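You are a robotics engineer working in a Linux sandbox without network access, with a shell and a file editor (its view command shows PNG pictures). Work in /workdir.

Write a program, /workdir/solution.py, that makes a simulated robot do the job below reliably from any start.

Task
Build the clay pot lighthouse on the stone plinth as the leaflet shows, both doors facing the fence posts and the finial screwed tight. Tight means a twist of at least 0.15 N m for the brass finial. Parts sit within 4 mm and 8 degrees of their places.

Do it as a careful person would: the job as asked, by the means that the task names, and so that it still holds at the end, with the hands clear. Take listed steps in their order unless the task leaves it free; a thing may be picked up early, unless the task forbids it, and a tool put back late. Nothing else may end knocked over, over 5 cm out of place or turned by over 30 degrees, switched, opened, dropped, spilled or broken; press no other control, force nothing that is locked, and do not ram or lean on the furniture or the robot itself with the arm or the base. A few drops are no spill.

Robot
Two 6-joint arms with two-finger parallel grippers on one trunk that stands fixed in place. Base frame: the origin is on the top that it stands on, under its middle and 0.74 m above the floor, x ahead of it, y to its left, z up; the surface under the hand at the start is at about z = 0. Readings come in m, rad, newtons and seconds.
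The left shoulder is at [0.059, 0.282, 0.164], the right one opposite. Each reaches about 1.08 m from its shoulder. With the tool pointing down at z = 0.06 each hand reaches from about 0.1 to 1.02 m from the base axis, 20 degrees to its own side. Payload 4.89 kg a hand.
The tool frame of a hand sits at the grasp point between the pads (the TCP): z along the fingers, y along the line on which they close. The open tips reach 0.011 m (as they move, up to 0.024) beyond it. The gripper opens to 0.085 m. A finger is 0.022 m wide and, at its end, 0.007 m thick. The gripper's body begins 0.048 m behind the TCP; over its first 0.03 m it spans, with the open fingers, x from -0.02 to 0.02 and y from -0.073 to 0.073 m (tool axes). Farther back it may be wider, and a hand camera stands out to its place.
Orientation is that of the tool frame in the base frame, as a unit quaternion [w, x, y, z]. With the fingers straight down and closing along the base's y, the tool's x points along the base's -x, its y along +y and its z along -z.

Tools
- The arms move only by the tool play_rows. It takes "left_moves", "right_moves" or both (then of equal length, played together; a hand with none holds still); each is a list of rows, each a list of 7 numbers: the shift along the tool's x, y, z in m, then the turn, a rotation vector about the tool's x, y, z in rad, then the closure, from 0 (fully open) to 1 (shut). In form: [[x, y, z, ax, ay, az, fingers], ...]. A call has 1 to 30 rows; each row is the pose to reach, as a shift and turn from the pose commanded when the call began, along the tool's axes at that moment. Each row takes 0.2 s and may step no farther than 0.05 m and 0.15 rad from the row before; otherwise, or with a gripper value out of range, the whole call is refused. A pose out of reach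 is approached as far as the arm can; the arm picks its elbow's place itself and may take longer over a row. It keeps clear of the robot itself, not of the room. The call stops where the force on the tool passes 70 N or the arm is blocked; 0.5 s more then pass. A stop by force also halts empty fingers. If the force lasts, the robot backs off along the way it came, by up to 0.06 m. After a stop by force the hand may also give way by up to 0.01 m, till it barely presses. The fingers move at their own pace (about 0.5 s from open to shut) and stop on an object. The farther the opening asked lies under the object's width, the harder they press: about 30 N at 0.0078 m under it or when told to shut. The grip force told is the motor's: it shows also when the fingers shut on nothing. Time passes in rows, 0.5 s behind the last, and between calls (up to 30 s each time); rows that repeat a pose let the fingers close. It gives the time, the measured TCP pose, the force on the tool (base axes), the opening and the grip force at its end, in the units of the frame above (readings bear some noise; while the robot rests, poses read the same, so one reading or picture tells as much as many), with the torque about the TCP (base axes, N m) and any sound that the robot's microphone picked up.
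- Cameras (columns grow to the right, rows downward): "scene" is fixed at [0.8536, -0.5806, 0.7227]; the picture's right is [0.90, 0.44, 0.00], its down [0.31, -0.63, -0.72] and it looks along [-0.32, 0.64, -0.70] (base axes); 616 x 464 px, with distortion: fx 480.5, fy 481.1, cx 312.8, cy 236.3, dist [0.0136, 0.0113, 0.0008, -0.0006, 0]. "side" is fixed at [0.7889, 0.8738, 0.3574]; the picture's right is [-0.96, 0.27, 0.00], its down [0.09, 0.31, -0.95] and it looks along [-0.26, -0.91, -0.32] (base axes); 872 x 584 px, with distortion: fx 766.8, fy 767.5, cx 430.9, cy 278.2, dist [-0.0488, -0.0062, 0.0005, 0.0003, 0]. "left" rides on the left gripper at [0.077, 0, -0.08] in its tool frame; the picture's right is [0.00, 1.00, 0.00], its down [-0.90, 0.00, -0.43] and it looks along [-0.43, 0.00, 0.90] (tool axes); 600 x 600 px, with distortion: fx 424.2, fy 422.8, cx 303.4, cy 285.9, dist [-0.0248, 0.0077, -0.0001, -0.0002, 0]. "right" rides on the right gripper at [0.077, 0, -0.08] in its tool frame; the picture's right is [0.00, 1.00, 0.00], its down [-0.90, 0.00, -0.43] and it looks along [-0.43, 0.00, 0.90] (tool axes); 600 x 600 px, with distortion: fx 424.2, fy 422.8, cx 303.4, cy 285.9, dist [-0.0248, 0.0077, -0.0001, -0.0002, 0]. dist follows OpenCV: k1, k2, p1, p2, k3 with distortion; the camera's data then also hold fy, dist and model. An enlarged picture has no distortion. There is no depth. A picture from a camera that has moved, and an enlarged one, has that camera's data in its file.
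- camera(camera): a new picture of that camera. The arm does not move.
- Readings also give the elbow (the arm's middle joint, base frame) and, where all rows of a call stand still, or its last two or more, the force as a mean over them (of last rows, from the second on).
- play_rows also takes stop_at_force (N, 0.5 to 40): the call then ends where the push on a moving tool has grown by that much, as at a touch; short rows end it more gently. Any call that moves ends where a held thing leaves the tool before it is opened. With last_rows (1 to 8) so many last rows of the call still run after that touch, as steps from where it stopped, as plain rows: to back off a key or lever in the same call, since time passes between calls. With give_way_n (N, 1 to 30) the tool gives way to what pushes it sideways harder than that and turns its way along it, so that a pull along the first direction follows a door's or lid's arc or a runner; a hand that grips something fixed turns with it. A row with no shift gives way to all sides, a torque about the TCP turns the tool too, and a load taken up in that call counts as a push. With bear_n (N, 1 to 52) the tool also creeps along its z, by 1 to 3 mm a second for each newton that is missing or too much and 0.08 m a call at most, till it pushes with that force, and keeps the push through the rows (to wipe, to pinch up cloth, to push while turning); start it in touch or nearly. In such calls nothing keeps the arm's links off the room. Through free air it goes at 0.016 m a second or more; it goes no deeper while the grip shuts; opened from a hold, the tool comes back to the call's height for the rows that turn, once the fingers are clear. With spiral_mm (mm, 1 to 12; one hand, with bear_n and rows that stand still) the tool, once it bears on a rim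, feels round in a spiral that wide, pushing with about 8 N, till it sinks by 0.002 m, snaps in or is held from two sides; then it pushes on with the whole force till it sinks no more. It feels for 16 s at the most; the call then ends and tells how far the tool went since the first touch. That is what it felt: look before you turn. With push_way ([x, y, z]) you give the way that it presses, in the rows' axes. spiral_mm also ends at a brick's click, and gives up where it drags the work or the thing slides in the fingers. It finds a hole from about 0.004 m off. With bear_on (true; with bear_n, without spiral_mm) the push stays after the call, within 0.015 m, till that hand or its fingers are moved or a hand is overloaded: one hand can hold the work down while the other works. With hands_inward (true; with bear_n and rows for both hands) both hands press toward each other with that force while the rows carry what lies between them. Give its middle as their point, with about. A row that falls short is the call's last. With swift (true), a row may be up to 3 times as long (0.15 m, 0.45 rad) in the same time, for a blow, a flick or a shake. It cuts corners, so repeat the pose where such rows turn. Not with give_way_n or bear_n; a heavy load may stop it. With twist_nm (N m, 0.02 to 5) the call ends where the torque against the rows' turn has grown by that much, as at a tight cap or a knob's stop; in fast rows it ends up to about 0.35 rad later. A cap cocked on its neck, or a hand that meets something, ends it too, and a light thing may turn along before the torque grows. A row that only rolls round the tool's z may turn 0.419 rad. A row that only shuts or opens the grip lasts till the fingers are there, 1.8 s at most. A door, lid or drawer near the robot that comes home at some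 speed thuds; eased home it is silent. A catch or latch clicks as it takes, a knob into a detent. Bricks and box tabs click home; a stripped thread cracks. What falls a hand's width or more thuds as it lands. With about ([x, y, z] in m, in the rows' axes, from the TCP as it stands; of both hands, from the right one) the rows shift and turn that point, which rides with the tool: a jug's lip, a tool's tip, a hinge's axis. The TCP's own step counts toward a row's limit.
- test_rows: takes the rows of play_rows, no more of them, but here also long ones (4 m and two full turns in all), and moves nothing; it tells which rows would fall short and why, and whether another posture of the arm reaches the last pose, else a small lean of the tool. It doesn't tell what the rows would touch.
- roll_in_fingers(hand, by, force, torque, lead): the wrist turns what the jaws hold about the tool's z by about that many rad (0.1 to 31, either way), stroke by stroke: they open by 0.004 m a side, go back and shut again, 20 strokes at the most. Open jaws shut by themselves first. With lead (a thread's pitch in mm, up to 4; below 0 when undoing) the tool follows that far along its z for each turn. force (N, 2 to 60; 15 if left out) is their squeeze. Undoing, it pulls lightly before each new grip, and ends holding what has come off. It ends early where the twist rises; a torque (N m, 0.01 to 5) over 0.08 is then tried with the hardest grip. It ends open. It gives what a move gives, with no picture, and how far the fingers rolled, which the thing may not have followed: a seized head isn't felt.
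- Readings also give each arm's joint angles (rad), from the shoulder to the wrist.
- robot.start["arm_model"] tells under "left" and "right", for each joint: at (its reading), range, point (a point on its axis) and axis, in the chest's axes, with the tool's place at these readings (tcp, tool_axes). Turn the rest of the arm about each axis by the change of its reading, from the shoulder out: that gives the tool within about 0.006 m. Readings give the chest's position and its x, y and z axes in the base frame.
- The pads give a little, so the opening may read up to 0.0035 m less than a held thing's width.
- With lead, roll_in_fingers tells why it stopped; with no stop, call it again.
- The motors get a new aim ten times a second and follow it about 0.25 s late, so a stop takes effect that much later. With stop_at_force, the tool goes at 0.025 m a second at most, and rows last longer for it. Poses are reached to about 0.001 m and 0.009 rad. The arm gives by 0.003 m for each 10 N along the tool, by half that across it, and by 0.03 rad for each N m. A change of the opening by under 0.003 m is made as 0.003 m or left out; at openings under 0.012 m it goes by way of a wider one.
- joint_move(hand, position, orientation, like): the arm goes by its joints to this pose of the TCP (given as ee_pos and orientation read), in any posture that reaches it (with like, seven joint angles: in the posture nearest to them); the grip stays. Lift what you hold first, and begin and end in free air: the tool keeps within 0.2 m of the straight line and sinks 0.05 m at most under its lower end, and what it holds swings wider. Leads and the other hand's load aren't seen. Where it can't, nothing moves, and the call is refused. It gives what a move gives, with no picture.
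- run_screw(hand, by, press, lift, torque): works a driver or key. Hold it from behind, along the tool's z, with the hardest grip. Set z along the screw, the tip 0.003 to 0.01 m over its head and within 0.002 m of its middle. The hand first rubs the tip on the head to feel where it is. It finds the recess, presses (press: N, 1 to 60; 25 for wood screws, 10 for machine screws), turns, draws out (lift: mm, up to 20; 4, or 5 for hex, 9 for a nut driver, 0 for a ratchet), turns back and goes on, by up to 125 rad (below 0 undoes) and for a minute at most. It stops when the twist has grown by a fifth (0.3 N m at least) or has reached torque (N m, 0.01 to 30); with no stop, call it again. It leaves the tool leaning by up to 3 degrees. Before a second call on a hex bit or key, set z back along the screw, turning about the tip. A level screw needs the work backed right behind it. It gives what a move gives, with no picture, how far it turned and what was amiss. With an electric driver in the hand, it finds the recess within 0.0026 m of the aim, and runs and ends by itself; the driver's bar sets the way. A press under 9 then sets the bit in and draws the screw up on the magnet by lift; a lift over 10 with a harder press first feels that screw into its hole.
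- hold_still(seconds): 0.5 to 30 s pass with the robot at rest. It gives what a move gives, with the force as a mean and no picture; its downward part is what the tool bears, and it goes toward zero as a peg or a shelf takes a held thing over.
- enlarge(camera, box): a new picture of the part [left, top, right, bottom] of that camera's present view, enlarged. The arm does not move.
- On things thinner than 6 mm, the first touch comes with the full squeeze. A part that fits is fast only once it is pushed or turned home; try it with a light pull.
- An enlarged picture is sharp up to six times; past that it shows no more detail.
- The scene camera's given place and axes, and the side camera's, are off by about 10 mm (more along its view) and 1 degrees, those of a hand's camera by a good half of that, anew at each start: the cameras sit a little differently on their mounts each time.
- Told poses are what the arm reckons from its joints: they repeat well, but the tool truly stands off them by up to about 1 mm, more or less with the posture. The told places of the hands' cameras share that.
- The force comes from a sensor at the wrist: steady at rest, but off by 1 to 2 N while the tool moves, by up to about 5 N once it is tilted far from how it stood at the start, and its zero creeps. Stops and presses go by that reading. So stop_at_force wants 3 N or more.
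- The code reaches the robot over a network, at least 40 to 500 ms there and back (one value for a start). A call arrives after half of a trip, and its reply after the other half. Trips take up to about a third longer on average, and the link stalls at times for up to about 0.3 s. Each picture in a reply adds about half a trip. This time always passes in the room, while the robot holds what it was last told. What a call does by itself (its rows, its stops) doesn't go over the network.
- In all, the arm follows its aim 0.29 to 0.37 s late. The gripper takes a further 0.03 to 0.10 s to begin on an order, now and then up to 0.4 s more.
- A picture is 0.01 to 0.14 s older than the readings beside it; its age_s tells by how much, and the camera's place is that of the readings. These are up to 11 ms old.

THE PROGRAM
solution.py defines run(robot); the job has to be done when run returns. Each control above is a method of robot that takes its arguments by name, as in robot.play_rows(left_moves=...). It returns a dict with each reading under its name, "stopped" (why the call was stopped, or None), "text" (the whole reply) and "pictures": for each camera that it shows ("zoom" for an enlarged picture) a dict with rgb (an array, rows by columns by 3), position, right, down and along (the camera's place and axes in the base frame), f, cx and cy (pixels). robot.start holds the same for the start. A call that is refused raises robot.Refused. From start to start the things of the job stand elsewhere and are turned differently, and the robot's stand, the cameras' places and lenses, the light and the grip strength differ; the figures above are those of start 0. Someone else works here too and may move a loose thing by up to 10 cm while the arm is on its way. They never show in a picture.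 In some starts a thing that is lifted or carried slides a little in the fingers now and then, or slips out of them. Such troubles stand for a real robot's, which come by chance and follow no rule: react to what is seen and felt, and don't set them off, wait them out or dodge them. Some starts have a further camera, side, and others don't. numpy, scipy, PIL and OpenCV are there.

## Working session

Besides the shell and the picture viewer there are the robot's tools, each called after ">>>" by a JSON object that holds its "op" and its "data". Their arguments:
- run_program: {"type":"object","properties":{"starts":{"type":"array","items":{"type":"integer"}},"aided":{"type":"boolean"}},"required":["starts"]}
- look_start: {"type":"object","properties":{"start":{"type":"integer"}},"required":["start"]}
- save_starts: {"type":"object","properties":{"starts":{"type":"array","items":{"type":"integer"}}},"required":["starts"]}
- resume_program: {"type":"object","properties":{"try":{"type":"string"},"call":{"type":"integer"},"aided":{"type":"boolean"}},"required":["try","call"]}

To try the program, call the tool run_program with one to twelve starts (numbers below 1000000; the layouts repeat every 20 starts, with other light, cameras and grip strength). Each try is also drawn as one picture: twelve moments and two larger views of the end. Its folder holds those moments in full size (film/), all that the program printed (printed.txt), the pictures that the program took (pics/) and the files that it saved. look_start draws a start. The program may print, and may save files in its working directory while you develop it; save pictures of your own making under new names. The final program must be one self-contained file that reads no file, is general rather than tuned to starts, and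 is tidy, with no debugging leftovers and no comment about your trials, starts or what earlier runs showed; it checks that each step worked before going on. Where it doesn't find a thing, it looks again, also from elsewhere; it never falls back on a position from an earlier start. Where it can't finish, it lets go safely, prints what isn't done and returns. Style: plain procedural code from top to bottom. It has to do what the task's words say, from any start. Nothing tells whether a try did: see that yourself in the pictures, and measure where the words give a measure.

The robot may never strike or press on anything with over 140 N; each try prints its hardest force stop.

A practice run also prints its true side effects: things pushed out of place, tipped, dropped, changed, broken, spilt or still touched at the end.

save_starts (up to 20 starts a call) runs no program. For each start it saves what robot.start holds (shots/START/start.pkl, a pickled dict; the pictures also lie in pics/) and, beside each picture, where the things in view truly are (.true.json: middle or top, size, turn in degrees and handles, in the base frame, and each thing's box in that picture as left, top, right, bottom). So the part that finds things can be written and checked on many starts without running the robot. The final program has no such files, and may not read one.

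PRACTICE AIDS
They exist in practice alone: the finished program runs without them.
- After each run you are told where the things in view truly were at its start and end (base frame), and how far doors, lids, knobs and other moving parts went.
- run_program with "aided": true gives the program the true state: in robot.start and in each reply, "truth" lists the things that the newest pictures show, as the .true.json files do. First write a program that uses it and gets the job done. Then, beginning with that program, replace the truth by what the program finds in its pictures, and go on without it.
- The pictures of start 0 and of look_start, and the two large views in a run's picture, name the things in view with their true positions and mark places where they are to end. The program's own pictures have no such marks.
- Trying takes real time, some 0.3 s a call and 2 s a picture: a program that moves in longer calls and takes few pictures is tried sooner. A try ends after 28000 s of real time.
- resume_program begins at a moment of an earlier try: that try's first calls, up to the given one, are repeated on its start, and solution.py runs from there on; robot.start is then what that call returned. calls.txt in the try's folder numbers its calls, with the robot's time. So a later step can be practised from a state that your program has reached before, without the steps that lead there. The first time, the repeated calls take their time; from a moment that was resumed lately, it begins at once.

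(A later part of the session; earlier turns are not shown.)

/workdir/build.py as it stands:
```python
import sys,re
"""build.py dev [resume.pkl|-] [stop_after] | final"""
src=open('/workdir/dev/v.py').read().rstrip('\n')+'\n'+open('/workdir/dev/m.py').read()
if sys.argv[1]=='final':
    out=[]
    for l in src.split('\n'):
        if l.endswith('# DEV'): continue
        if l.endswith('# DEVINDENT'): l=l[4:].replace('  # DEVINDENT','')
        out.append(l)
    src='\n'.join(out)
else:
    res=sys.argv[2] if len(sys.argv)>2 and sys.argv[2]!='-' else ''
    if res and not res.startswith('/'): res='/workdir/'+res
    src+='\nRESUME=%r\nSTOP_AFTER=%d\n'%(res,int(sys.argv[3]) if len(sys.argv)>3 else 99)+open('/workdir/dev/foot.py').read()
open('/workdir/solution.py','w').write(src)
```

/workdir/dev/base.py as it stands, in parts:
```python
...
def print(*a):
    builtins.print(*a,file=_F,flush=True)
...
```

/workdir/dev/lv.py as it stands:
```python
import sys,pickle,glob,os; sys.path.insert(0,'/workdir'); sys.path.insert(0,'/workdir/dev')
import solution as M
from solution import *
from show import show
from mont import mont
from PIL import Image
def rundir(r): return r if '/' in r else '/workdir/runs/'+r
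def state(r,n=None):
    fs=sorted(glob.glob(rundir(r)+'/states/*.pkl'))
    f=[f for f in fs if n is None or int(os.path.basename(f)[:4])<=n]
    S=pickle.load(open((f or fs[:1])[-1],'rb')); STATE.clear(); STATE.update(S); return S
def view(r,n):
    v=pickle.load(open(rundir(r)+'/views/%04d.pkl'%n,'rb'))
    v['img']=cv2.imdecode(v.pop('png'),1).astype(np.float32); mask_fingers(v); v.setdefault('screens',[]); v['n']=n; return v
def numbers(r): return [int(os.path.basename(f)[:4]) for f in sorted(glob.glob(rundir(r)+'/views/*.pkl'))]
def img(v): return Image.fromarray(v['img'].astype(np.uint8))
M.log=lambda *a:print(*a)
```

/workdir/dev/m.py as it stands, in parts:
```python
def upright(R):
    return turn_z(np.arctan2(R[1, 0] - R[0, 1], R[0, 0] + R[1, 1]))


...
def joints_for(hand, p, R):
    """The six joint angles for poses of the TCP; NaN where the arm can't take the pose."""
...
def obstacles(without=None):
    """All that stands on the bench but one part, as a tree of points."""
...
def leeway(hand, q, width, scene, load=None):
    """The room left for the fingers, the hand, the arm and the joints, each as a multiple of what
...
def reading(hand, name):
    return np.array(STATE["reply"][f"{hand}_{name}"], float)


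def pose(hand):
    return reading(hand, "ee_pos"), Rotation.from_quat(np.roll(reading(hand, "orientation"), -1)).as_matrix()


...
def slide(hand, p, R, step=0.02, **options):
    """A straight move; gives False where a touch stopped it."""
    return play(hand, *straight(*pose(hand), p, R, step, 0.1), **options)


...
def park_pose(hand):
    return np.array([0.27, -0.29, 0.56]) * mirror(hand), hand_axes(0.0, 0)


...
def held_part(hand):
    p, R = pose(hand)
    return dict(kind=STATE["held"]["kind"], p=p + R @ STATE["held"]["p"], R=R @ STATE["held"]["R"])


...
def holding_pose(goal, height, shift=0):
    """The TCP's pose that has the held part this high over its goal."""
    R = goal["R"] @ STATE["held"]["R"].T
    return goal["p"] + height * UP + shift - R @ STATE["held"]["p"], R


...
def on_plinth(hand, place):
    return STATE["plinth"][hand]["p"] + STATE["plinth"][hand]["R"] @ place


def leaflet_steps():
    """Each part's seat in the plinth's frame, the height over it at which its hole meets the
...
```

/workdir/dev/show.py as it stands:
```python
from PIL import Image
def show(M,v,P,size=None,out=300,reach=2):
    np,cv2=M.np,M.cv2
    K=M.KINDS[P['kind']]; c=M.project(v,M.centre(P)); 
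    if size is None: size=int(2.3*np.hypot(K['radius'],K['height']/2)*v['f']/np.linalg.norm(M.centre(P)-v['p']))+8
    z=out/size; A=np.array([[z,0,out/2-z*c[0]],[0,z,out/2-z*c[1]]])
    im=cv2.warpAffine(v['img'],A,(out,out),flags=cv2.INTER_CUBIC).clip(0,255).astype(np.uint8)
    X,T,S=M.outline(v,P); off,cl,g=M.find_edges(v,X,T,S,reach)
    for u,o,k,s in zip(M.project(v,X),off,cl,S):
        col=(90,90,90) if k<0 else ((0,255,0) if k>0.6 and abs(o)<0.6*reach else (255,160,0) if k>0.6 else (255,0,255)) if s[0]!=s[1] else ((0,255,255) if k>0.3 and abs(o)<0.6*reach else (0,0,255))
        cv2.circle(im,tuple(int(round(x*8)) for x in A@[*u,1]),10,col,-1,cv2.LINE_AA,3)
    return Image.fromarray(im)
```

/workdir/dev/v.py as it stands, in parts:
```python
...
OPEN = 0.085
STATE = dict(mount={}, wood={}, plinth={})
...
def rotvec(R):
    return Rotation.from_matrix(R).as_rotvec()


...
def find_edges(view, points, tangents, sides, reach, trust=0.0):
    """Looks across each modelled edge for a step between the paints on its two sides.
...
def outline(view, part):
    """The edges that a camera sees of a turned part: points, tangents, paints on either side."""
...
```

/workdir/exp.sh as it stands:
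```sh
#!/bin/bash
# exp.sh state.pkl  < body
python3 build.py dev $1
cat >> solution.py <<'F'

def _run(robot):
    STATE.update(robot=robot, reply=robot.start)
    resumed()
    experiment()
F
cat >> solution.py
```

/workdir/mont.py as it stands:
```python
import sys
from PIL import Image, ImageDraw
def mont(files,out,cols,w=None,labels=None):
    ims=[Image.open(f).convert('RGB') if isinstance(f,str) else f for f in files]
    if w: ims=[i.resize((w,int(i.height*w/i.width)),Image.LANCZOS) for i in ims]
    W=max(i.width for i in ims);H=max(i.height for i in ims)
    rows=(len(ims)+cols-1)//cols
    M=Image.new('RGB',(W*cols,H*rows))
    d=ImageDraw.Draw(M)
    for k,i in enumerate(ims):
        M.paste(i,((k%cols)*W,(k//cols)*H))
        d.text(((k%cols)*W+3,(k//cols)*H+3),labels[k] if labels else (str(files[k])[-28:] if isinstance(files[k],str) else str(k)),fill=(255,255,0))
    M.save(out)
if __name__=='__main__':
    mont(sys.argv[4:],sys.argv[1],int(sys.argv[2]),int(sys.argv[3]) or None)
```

```bash
cd /workdir; sed -n '/^9[1-9] /p' runs/015_start10/moves.txt | cut -c1-250; for s in 6 3; do tail -4 runs/015_start$s/moves.txt | cut -c1-200; done; cat > /tmp/a.py <<'E'
import sys; sys.path.insert(0,'/workdir/dev')
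from lv import *
ims=[]
state('015_start7')
for n in (70,102,111): ims.append(img(view('015_start7',n)))
ims+= [Image.open(f) for f in sorted(glob.glob('runs/015_start7/film/*'))[3:9:2]]
print(sorted(glob.glob('runs/015_start7/film/*')))
mont(ims,'/tmp/m.png',3,500)
E
python3 /tmp/a.py
```

```text
92 202.2 play_rows right 4 [386.3 117.2 256.4] F [2.4, -1.7, -0.2] T [0.2, 0.24, -0.13] w 0.0204 38.9 [0.525, 0.553, 0.0, 1.211, 0.962, 0.81, 0.599] None
93 203.4 play_rows right 1 [385.4 117.4 256.1] F [2.6, -1.5, 0.1] T [0.16, 0.23, -0.09] w 0.0204 38.7 [0.524, 0.546, 0.0, 1.227, 0.977, 0.801, 0.6] None
94 206.2 play_rows right 9 [385.1 116.4 247.7] F [1.8, -1.3, -0.1] T [0.18, 0.19, -0.1] w 0.0204 38.3 [0.524, 0.55, 0.0, 1.241, 0.993, 0.803, 0.599] None
95 209.2 play_rows right 10 [385.2 116.7 201.9] F [1.4, -1.7, -0.4] T [0.21, 0.18, -0.15] w 0.0204 38.8 [0.527, 0.588, 0.0, 1.3, 1.08, 0.81, 0.597] None
96 211.2 play_rows right 9 [385.1 116.9 186.2] F [1.6, -1.4, -1.4] T [0.23, 0.32, -0.09] w 0.0204 38.8 [0.527, 0.6, 0.0, 1.321, 1.115, 0.812, 0.597] stopped in row 5 (right hand): the force on the tool changed by as much as was asked; the commanded p
97 213.1 play_rows right 10 [384.9 116.8 174.8] F [2.4, -2.0, -1.1] T [0.26, 0.32, -0.16] w 0.0204 38.6 [0.525, 0.607, 0.0, 1.342, 1.145, 0.806, 0.602] stopped in row 5 (right hand): the force on the tool changed by as much as was asked; the commande
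98 214.6 play_rows right 10 [385.2 116.8 171.1] F [1.8, -2.1, -0.8] T [0.24, 0.3, -0.18] w 0.0204 39.0 [0.524, 0.609, 0.0, 1.351, 1.159, 0.805, 0.597] stopped in row 3 (right hand): the force on the tool changed by as much as was asked; the commanded
99 216.0 play_rows right 9 [385.  117.  169.1] F [2.1, -1.3, -0.7] T [0.19, 0.31, -0.07] w 0.0204 38.4 [0.525, 0.611, 0.0, 1.353, 1.162, 0.805, 0.597] stopped in row 3 (right hand): the force on the tool changed by as much as was asked; the commanded
42 103.1 play_rows left 6 [ 311.3 -378.8  144.1] F [0.3, 0.1, 0.1] T [-0.01, 0.05, 0.04] w 0.0853 0.1 [1.206, 0.925, 0.0, 0.778, 1.737, 1.922, 1.464] None
44 110.3 play_rows left 1 [ 311.4 -378.7  144.2] F [0.2, -0.1, 0.1] T [0.01, 0.03, 0.03] w 0.0853 0.0 [1.204, 0.925, 0.0, 0.778, 1.738, 1.92, 1.463] None
45 112.1 play_rows left 5 [ 298.3 -382.8  182. ] F [0.1, -0.2, 0.0] T [0.01, 0.02, 0.05] w 0.0853 0.1 [1.222, 0.918, 0.0, 0.693, 1.641, 1.92, 1.48] None
46 113.7 play_rows left 4 [ 291.3 -383.9  250.1] F [-0.1, -0.6, 0.1] T [0.06, 0.0, 0.08] w 0.0853 0.0 [1.229, 0.934, 0.0, 0.49, 1.449, 1.92, 1.487] None
42 99.3 play_rows left 6 [ 351.3 -380.9  147. ] F [-0.7, 0.2, -0.3] T [-0.03, -0.05, -0.04] w 0.0851 0.0 [1.161, 0.958, 0.0, 0.714, 1.73, 1.915, 1.414] None
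44 100.9 play_rows left 1 [ 351.4 -380.9  147.2] F [-0.5, 0.5, -0.1] T [-0.07, -0.01, -0.03] w 0.0851 0.2 [1.161, 0.958, 0.0, 0.714, 1.731, 1.913, 1.412] None
45 102.8 play_rows left 5 [ 338.3 -384.4  184.4] F [0.0, -0.2, -1.0] T [0.05, 0.01, -0.01] w 0.0851 0.1 [1.176, 0.949, 0.0, 0.634, 1.635, 1.915, 1.429] None
46 104.5 play_rows left 4 [ 331.  -386.2  253.8] F [-0.5, -0.6, -0.8] T [0.08, -0.05, 0.0] w 0.0851 0.0 [1.185, 0.979, 0.0, 0.398, 1.429, 1.915, 1.438] None
['runs/015_start7/film/00_0s.png', 'runs/015_start7/film/01_18s.png', 'runs/015_start7/film/02_31s.png', 'runs/015_start7/film/03_54s.png', 'runs/015_start7/film/04_70s.png', 'runs/015_start7/film/05_80s.png', 'runs/015_start7/film/06_124s.png', 'runs/015_start7/film/07_145s.png', 'runs/015_start7/film/08_173s.png', 'runs/015_start7/film/09_204s.png', 'runs/015_start7/film/10_228s.png', 'runs/015_start7/film/11_265s.png']
```

View /tmp/m.png

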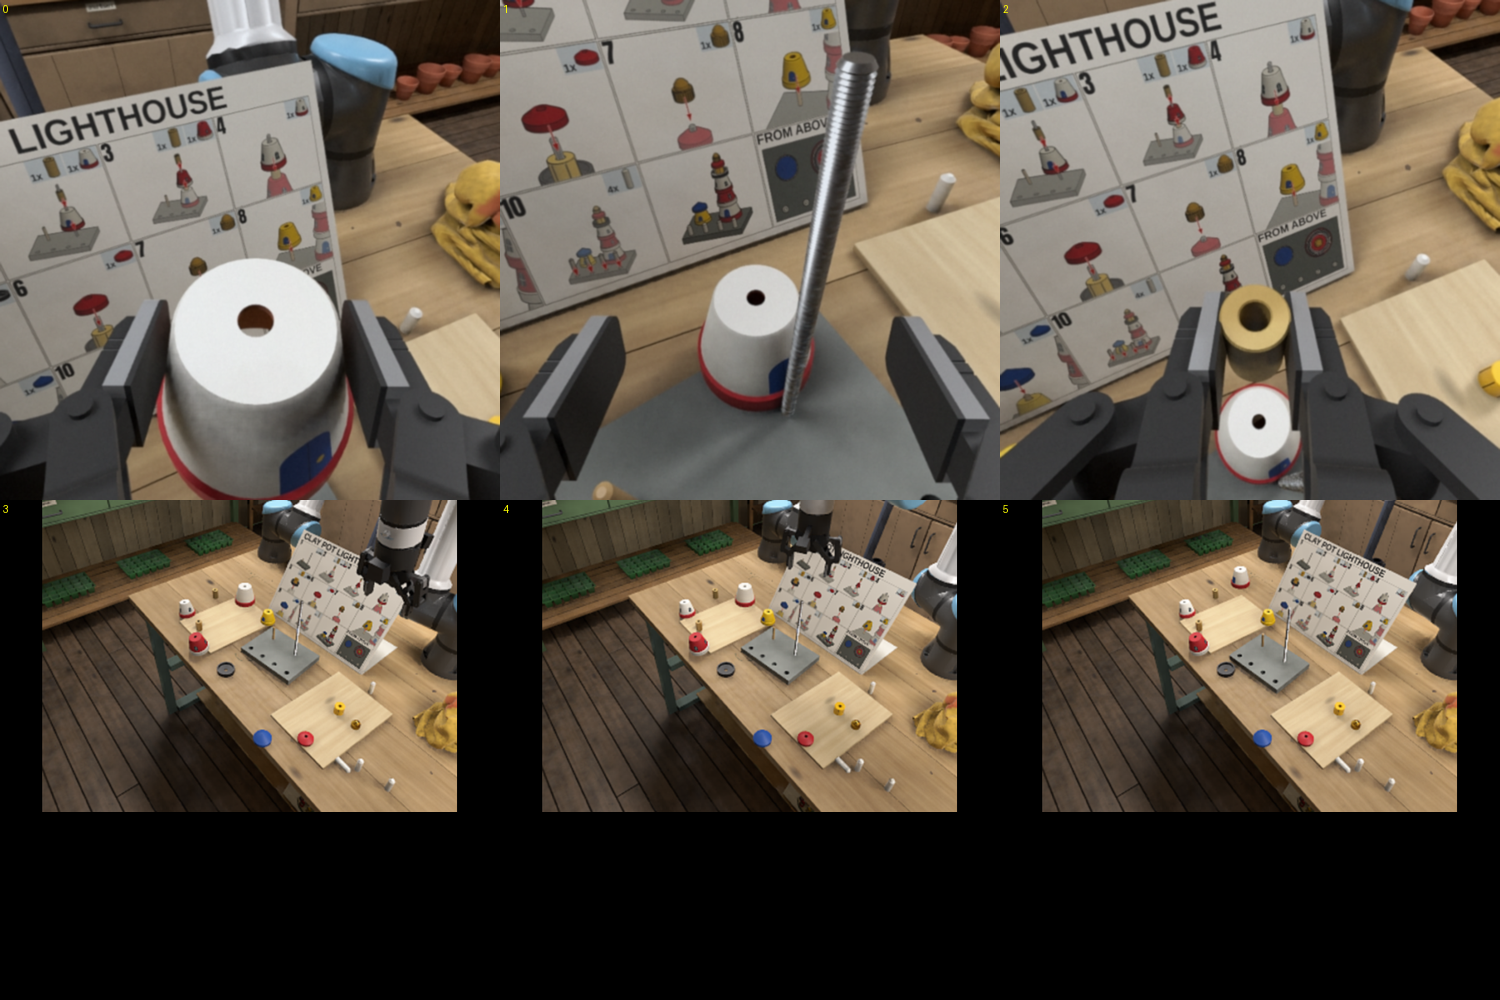

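```bash
cd /workdir; ./exp.sh runs/015_start10/states/0091_hover.pkl <<'E'
def experiment():
    hand="right"
    np.set_printoptions(precision=2)
    step=leaflet_steps()[1]
    goal=dict(step,p=on_plinth(hand,step["place"]),R=upright(held_part(hand)["R"]))
    def rep(t):
        h=held_part(hand)
        print(t,(h["p"]-goal["p"])*1000,np.degrees(rotvec(h["R"]@goal["R"].T)),reading(hand,"contact_force")-STATE["free"],reading(hand,"wrist_torque"),str(STATE["reply"]["stopped"])[:20])
    rep("start")
    for d in ((1,0),(2,0),(0,0),(-1,0),(-2,0),(0,0),(0,1),(0,2),(0,0),(0,-1),(0,-2),(0,0)):
        slide(hand,*holding_pose(goal,0.085,np.r_[d,0]/1000)); rep(d)
    for h,g in ((0.06,2),(0.035,2),(0.01,2)):
        slide(hand,*holding_pose(goal,h,(held_part(hand)["p"]-goal["p"])*[1,1,0]),0.004,give_way_n=g,stop_at_force=8); rep(("give",h))
    print(STATE["reply"]["text"][:300])
    for h in (0.085,):
        slide(hand,*holding_pose(goal,h),0.005); rep(("up",h))
    for h in (0.06,0.035,0.01):
        slide(hand,*holding_pose(goal,h),0.005,stop_at_force=15); rep(("plain",h))
E
```

```text
(no output)
```

>>> {"op": "resume_program", "data": {"try": "015_start10", "call": 95}}

```text
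start 10: the program ran to its end; ended at 241 s after 19 calls; force stops 0; side effects: lh cane1 is still touched; picture: runs/016_start10/film.png
truly, at the start (base frame, m): stone plinth middle [0.404, 0.084, 0.112], turned 97.0 degrees; white tower pot middle [0.357, -0.244, 0.042], turned -144.0 degrees; cane spacer middle [0.576, -0.023, 0.018], turned -80.0 degrees; red tower pot middle [0.565, 0.135, 0.028], turned -41.0 degrees; cane spacer middle [0.624, 0.01, 0.018], turned 116.0 degrees; small tower pot middle [0.477, -0.143, 0.035], turned -50.0 degrees; gallery saucer middle [0.502, 0.375, 0.016], turned 168.0 degrees; lantern bead middle [0.441, 0.34, 0.022], turned 85.0 degrees; lantern roof middle [0.277, 0.395, 0.008], turned -88.0 degrees; cottage pot middle [0.566, -0.327, 0.021], turned 122.0 degrees; cottage roof middle [0.57, 0.238, 0.021], turned 46.0 degrees; fence post middle [0.565, 0.473, 0.022], turned 75.0 degrees; fence post middle [0.629, 0.36, 0.022], turned 154.0 degrees; fence post middle [0.566, 0.328, 0.031], turned 105.0 degrees; fence post middle [0.481, 0.494, 0.022], turned -22.0 degrees; brass finial middle [0.447, 0.4, 0.021], turned 85.0 degrees
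truly, at the end (base frame, m): stone plinth middle [0.405, 0.083, 0.112], turned 96.0 degrees; white tower pot middle [0.377, 0.121, 0.055], turned 97.0 degrees; cane spacer middle [0.576, -0.023, 0.018], turned -80.0 degrees; red tower pot middle [0.565, 0.135, 0.028], turned -41.0 degrees; cane spacer middle [0.376, 0.121, 0.116], turned 141.0 degrees; small tower pot middle [0.477, -0.143, 0.035], turned -50.0 degrees; gallery saucer middle [0.502, 0.375, 0.016], turned 168.0 degrees; lantern bead middle [0.441, 0.34, 0.022], turned 85.0 degrees; lantern roof middle [0.277, 0.395, 0.008], turned -88.0 degrees; cottage pot middle [0.566, -0.327, 0.021], turned 122.0 degrees; cottage roof middle [0.57, 0.238, 0.021], turned 46.0 degrees; fence post middle [0.565, 0.473, 0.022], turned 75.0 degrees; fence post middle [0.629, 0.36, 0.022], turned 154.0 degrees; fence post middle [0.566, 0.328, 0.031], turned 105.0 degrees; fence post middle [0.481, 0.494, 0.022], turned -22.0 degrees; brass finial middle [0.447, 0.4, 0.021], turned 85.0 degrees
start [-0.59 -0.32 85.39] [-0.28  0.16  0.  ] [-1.2  0.2  0.3] [ 0.21  0.18 -0.15] None
(1, 0) [-0.32 -0.02 85.8 ] [0.17 0.01 0.14] [-6.6 -0.1  1.7] [ 0.2   0.17 -0.1 ] None
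(2, 0) [ 1.67  0.04 85.06] [ 0.04  0.45 -0.  ] [-8.1 -1.7  4.2] [ 0.2   0.27 -0.08] None
(0, 0) [ 0.39 -0.14 83.96] [-0.31  0.    0.01] [-5.3 -1.4 -0.6] [ 0.22  0.2  -0.11] None
(-1, 0) [-0.16 -0.07 84.88] [ 0.25 -0.11  0.08] [-4.  -1.4 -1. ] [ 0.23  0.24 -0.08] None
(-2, 0) [-1.21  0.51 85.96] [ 0.17 -0.2  -0.03] [ 0.1  0.7 -0.1] [ 0.21  0.33 -0.07] None
(0, 0) [-0.5  -0.18 85.06] [-0.21 -0.02 -0.05] [-1.   0.3 -0.4] [ 0.23  0.33 -0.08] None
(0, 1) [-0.56 -0.12 85.08] [-0.24  0.09  0.12] [-4.3 -1.9  0.5] [ 0.23  0.29 -0.05] None
(0, 2) [-0.95  1.2  84.88] [ 0.08 -0.08 -0.22] [-5.1 -5.3  1. ] [ 0.26  0.36 -0.01] None
(0, 0) [ 0.18  1.36 84.99] [ 0.06  0.03 -0.05] [-6.2 -4.   1.8] [ 0.24  0.38 -0.06] None
(0, -1) [-0.58  0.31 84.39] [ 0.09 -0.02 -0.24] [-5.5  3.3 -0.6] [ 0.27  0.32 -0.15] None
(0, -2) [ 0.11 -0.03 85.03] [0.35 0.13 0.18] [-5.9  6.3 -0.3] [ 0.35  0.33 -0.22] None
(0, 0) [-0.2  -0.03 84.71] [-0.01  0.14  0.27] [-6.1  7.4  0. ] [ 0.34  0.38 -0.16] None
('give', 0.06) [-0.37  0.15 61.89] [ 0.13 -0.03 -0.39] [-6.   7.3  4.8] [ 0.32  0.29 -0.15] None
('give', 0.035) [-0.45  0.07 35.4 ] [ 0.07  0.08 -0.07] [-4.6 10.   5. ] [ 0.45  0.37 -0.25] None
('give', 0.01) [-0.62  0.06  9.49] [ 0.06  0.03 -0.05] [-5.3  9.8  5.3] [ 0.4   0.33 -0.2 ] None
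time: 230.6
left_ee_pos: [0.2694, 0.2901, 0.5601]
left_orientation: [0.002, 0.0, 1.0, 0.0]
left_contact_force: [-0.5, -0.1, 0.1]
left_wrist_torque: [0.02, -0.05, 0.01]
left_width: 0.0852
left_grasp_force: 0.1
left_joint angles: [-0.019, -0.463, 0.0, 1.316, 0.859, 1.571, -0.021]
left_elbow: [-0.1302,
('up', 0.085) [ 1.05 -1.81 83.63] [-0.44 -0.13  0.07] [-3.6  2.2 -2.3] [ 0.31  0.42 -0.17] None
('plain', 0.06) [ 1.2  -1.32 59.71] [-0.46 -0.23  0.06] [-0.4 -0.6  0.2] [ 0.25  0.26 -0.16] None
('plain', 0.035) [ 0.28 -0.32 36.1 ] [0.17 0.01 0.14] [-0.1 -4.4  2.6] [ 0.15  0.21 -0.01] None
('plain', 0.01) [ 0.58 -0.11  9.5 ] [ 0.22 -0.01  0.24] [-0.8 -5.9  3. ] [ 0.24  0.24 -0.12] None
```

```bash
cd /workdir; python3 build.py dev; grep -E -A3 "gripped 1[34]" runs/015_start{4,8,19,1}/trace.txt | grep held | cut -c1-140; grep -B5 -A3 -E "isn't where|slipped" runs/015_start8/trace.txt | cut -c1-140; grep -B1 "held thing" runs/015_start8/moves.txt | cut -c1-170; cat > /tmp/a.py <<'E'
import sys; sys.path.insert(0,'/workdir/dev')
from lv import *
ims=[]
for r in ('015_start4','015_start8','015_start19'):
    S=state(r); v=view(r,numbers(r)[-1]); H=v['held']; p,R=v['tool']
    P=dict(kind='post',p=p+R@H['p'],R=R@H['R'])
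    ims.append(show(M,v,P,out=330,reach=3))
    X,T,Sd=outline(v,P); o,c,_=find_edges(v,X,T,Sd,4,0.75); b=Sd[:,0]!=Sd[:,1]; print((c[b]>=0).mean(), np.round(c[b&(c>=0)],1))
mont(ims,'/tmp/m.png',3)
for r in ('015_start6','015_start3'):
    S=state(r); h='left'; st=pose(h); print(st[0],S['idle'],joints_for(h,*st))
    q=np.linspace(joints_for(h,*st),joints_for(h,*park_pose(h)),8); print(np.round(leeway(h,q,OPEN,obstacles()),1).T)
E
python3 /tmp/a.py
```

```text
runs/015_start4/trace.txt- 267  613.8 held tight [0. 0. 0.] [0. 0. 0.] 0.00 y -0.17
runs/015_start4/trace.txt- 267  613.8 held loose [0. 0. 0.] [0. 0. 0.] 0.00 y -0.17
runs/015_start8/trace.txt- 297  624.4 held tight [0. 0. 0.] [0. 0. 0.] 0.00 y 0.08
runs/015_start8/trace.txt- 297  624.4 held loose [0. 0. 0.] [0. 0. 0.] 0.00 y 0.08
runs/015_start19/trace.txt- 281  729.7 held tight [0. 0. 0.] [0. 0. 0.] 0.00 y -0.20
runs/015_start19/trace.txt- 281  729.7 held loose [0. 0. 0.] [0. 0. 0.] 0.00 y -0.20
runs/015_start1/trace.txt- 273  671.7 held tight [-0.1  0.3 -0.1] [0.3 0.1 0.1] 0.76 y 0.35
runs/015_start1/trace.txt- 273  671.7 held loose [ 2.8  0.3 -3.5] [-0.1 -0.4 -0. ] 0.00 y 0.33
runs/015_start1/trace.txt- 303  722.2 held tight [-0.   0.5 -0. ] [0.5 0.  0.2] 0.73 y 0.44
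runs/015_start1/trace.txt- 303  722.2 held loose [ 0.2  0.5 -0.3] [ 0.9 -0.1  0.3] 0.70 y 0.37
runs/015_start1/trace.txt- 322  757.4 held tight [-0.5  1.  -0.1] [ 0.3 -0.5 -0.1] 0.75 y 0.52
runs/015_start1/trace.txt- 322  757.4 held loose [ 0.1  1.  -1.1] [ 0.6 -1.7 -0.2] 0.75 y 0.54
runs/015_start1/trace.txt- 349  803.4 held tight [-0.4  0.5 -0.1] [ 0.1 -0.4 -0. ] 0.60 y 0.51
runs/015_start1/trace.txt- 349  803.4 held loose [-0.3  0.6 -0.4] [ 0.3 -1.2 -0.1] 0.57 y 0.58
  63  127.9 placed white pot [ 0.1 -0.4  0.4] lean 0.4 score 0.73 (np.float64(0.05235987755982989), True)
  63  127.9 track [-0.1  0.3  0. ] -0.04 0.91
  63  127.9 plan spacer direct 3.3 cost 3.3 right tilt 60 roll 300 yaw 45 [675.9 -53.4   0. ] [458.7 106.1  88. ]
  66  138.0 confirm spacer [ 0.1  0.1 -0. ] lean 0.0 score 0.89
  69  142.0 confirm spacer [ 1.2 -0.5  0. ] lean 0.0 score 0.03
  69  142.0 TROUBLE the spacer isn't where it was
  78  156.7 found spacer [604.  -60.6  18. ] lean 0.0 score 0.93 True None
  78  156.7 plan spacer direct 2.8 cost 2.8 right tilt 60 roll 315 yaw 30 [665.5 -10.9   0. ] [458.7 106.1  88. ]
  81  164.7 confirm spacer [-0.   0.3 -0. ] lean 0.0 score 0.98
--
 215  374.6 plan finial direct 2.1 cost 2.1 left tilt 0 roll 0 yaw 15 [480.1 364.6   9. ] [459.1 105.8 214.7]
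 217  379.1 confirm finial [-0.2  0.2 -0. ] lean 0.0 score 0.94
 220  382.9 confirm finial [ 0.3  0.2 -0.1] lean 0.0 score 0.96
 221  384.1 gripped 24.0 23.995006276540956
 223  386.9 STOP stopped in row 5 (left hand): the held thing left the tool; the commanded pose is now the measured one
 223  386.9 TROUBLE the finial slipped out of the fingers
 232  404.9 found finial [479.7 352.   21. ] lean 0.0 score 0.84 True None
 232  404.9 plan finial direct 2.1 cost 2.1 left tilt 0 roll 0 yaw 15 [479.7 352.    9. ] [459.1 105.8 214.7]
 234  409.7 confirm finial [-0.1  0.3 -0. ] lean 0.0 score 0.98
222 385.5 play_rows left 4 [479.9 365.1  86.4] F [-0.1, -0.3, -0.5] T [0.03, -0.01, 0.0] w 0.024 27.5 [-0.192, 0.021, 0.0, 2.276, 2.293, 1.571, -0.194] None
223 386.9 play_rows left 14 [479.1 365.  214.9] F [0.3, -0.2, 0.1] T [0.03, 0.04, -0.02] w 0.0 22.7 [-0.192, -0.166, 0.0, 2.065, 1.899, 1.571, -0.194] stopped in row 5 (l
0.4583333333333333 [1.  1.  1.  1.  1.  1.  0.8 0.8 0.8 0.8 0.8 0.8 0.8 0.8 0.8 0.8 0.8 0.8 0.8 0.8 1.  0.8]
0.4375 [0.8 0.8 0.8 1.  1.  1.  1.  1.  0.8 0.8 0.8 0.8 0.8 0.3 0.2 0.2 0.4 0.8 1.  1.  0.8]
0.4897959183673469 [0.8 1.  1.  1.  1.  1.  1.  0.8 0.8 0.8 0.8 0.8 0.8 0.8 0.8 0.8 0.8 0.8 1.  1.  1.  1.  0.5 1. ]
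[ 0.3 -0.4  0.3] {'right': array([-0. , -0.5,  1.3,  0.9,  1.6, -0. ]), 'left': array([-0. , -0.5,  1.3,  0.9,  1.6, -0. ])} [1.2 0.9 0.5 1.5 1.9 1.5]
[[  9.5   9.5   9.5   9.5   9.5   9.5   9.5   9.5]
 [  5.4   5.4   5.4   5.4   5.4   5.4   5.4   5.4]
 [ -1.1  -4.6   0.2   2.9   3.    3.1   3.2   3.3]
 [  2.5   4.    5.5   6.9   8.4   9.9  11.3   9.4]
 [100.  100.  100.  100.  100.  100.  100.  100. ]]
[ 0.3 -0.4  0.3] {'right': array([-0. , -0.5,  1.3,  0.9,  1.6, -0. ]), 'left': array([-0. , -0.5,  1.3,  0.9,  1.6, -0. ])} [1.2 1.  0.4 1.4 1.9 1.4]
[[  9.5   9.5   9.5   9.5   9.5   9.5   9.5   9.5]
 [  5.4   5.4   5.4   5.4   5.4   5.4   5.4   5.4]
 [ -1.6  -3.4   1.2   2.9   3.    3.1   3.2   3.3]
 [  1.3   3.    4.6   6.3   7.9   9.5  11.2   9.4]
 [100.  100.  100.  100.  100.  100.  100.  100. ]]
```

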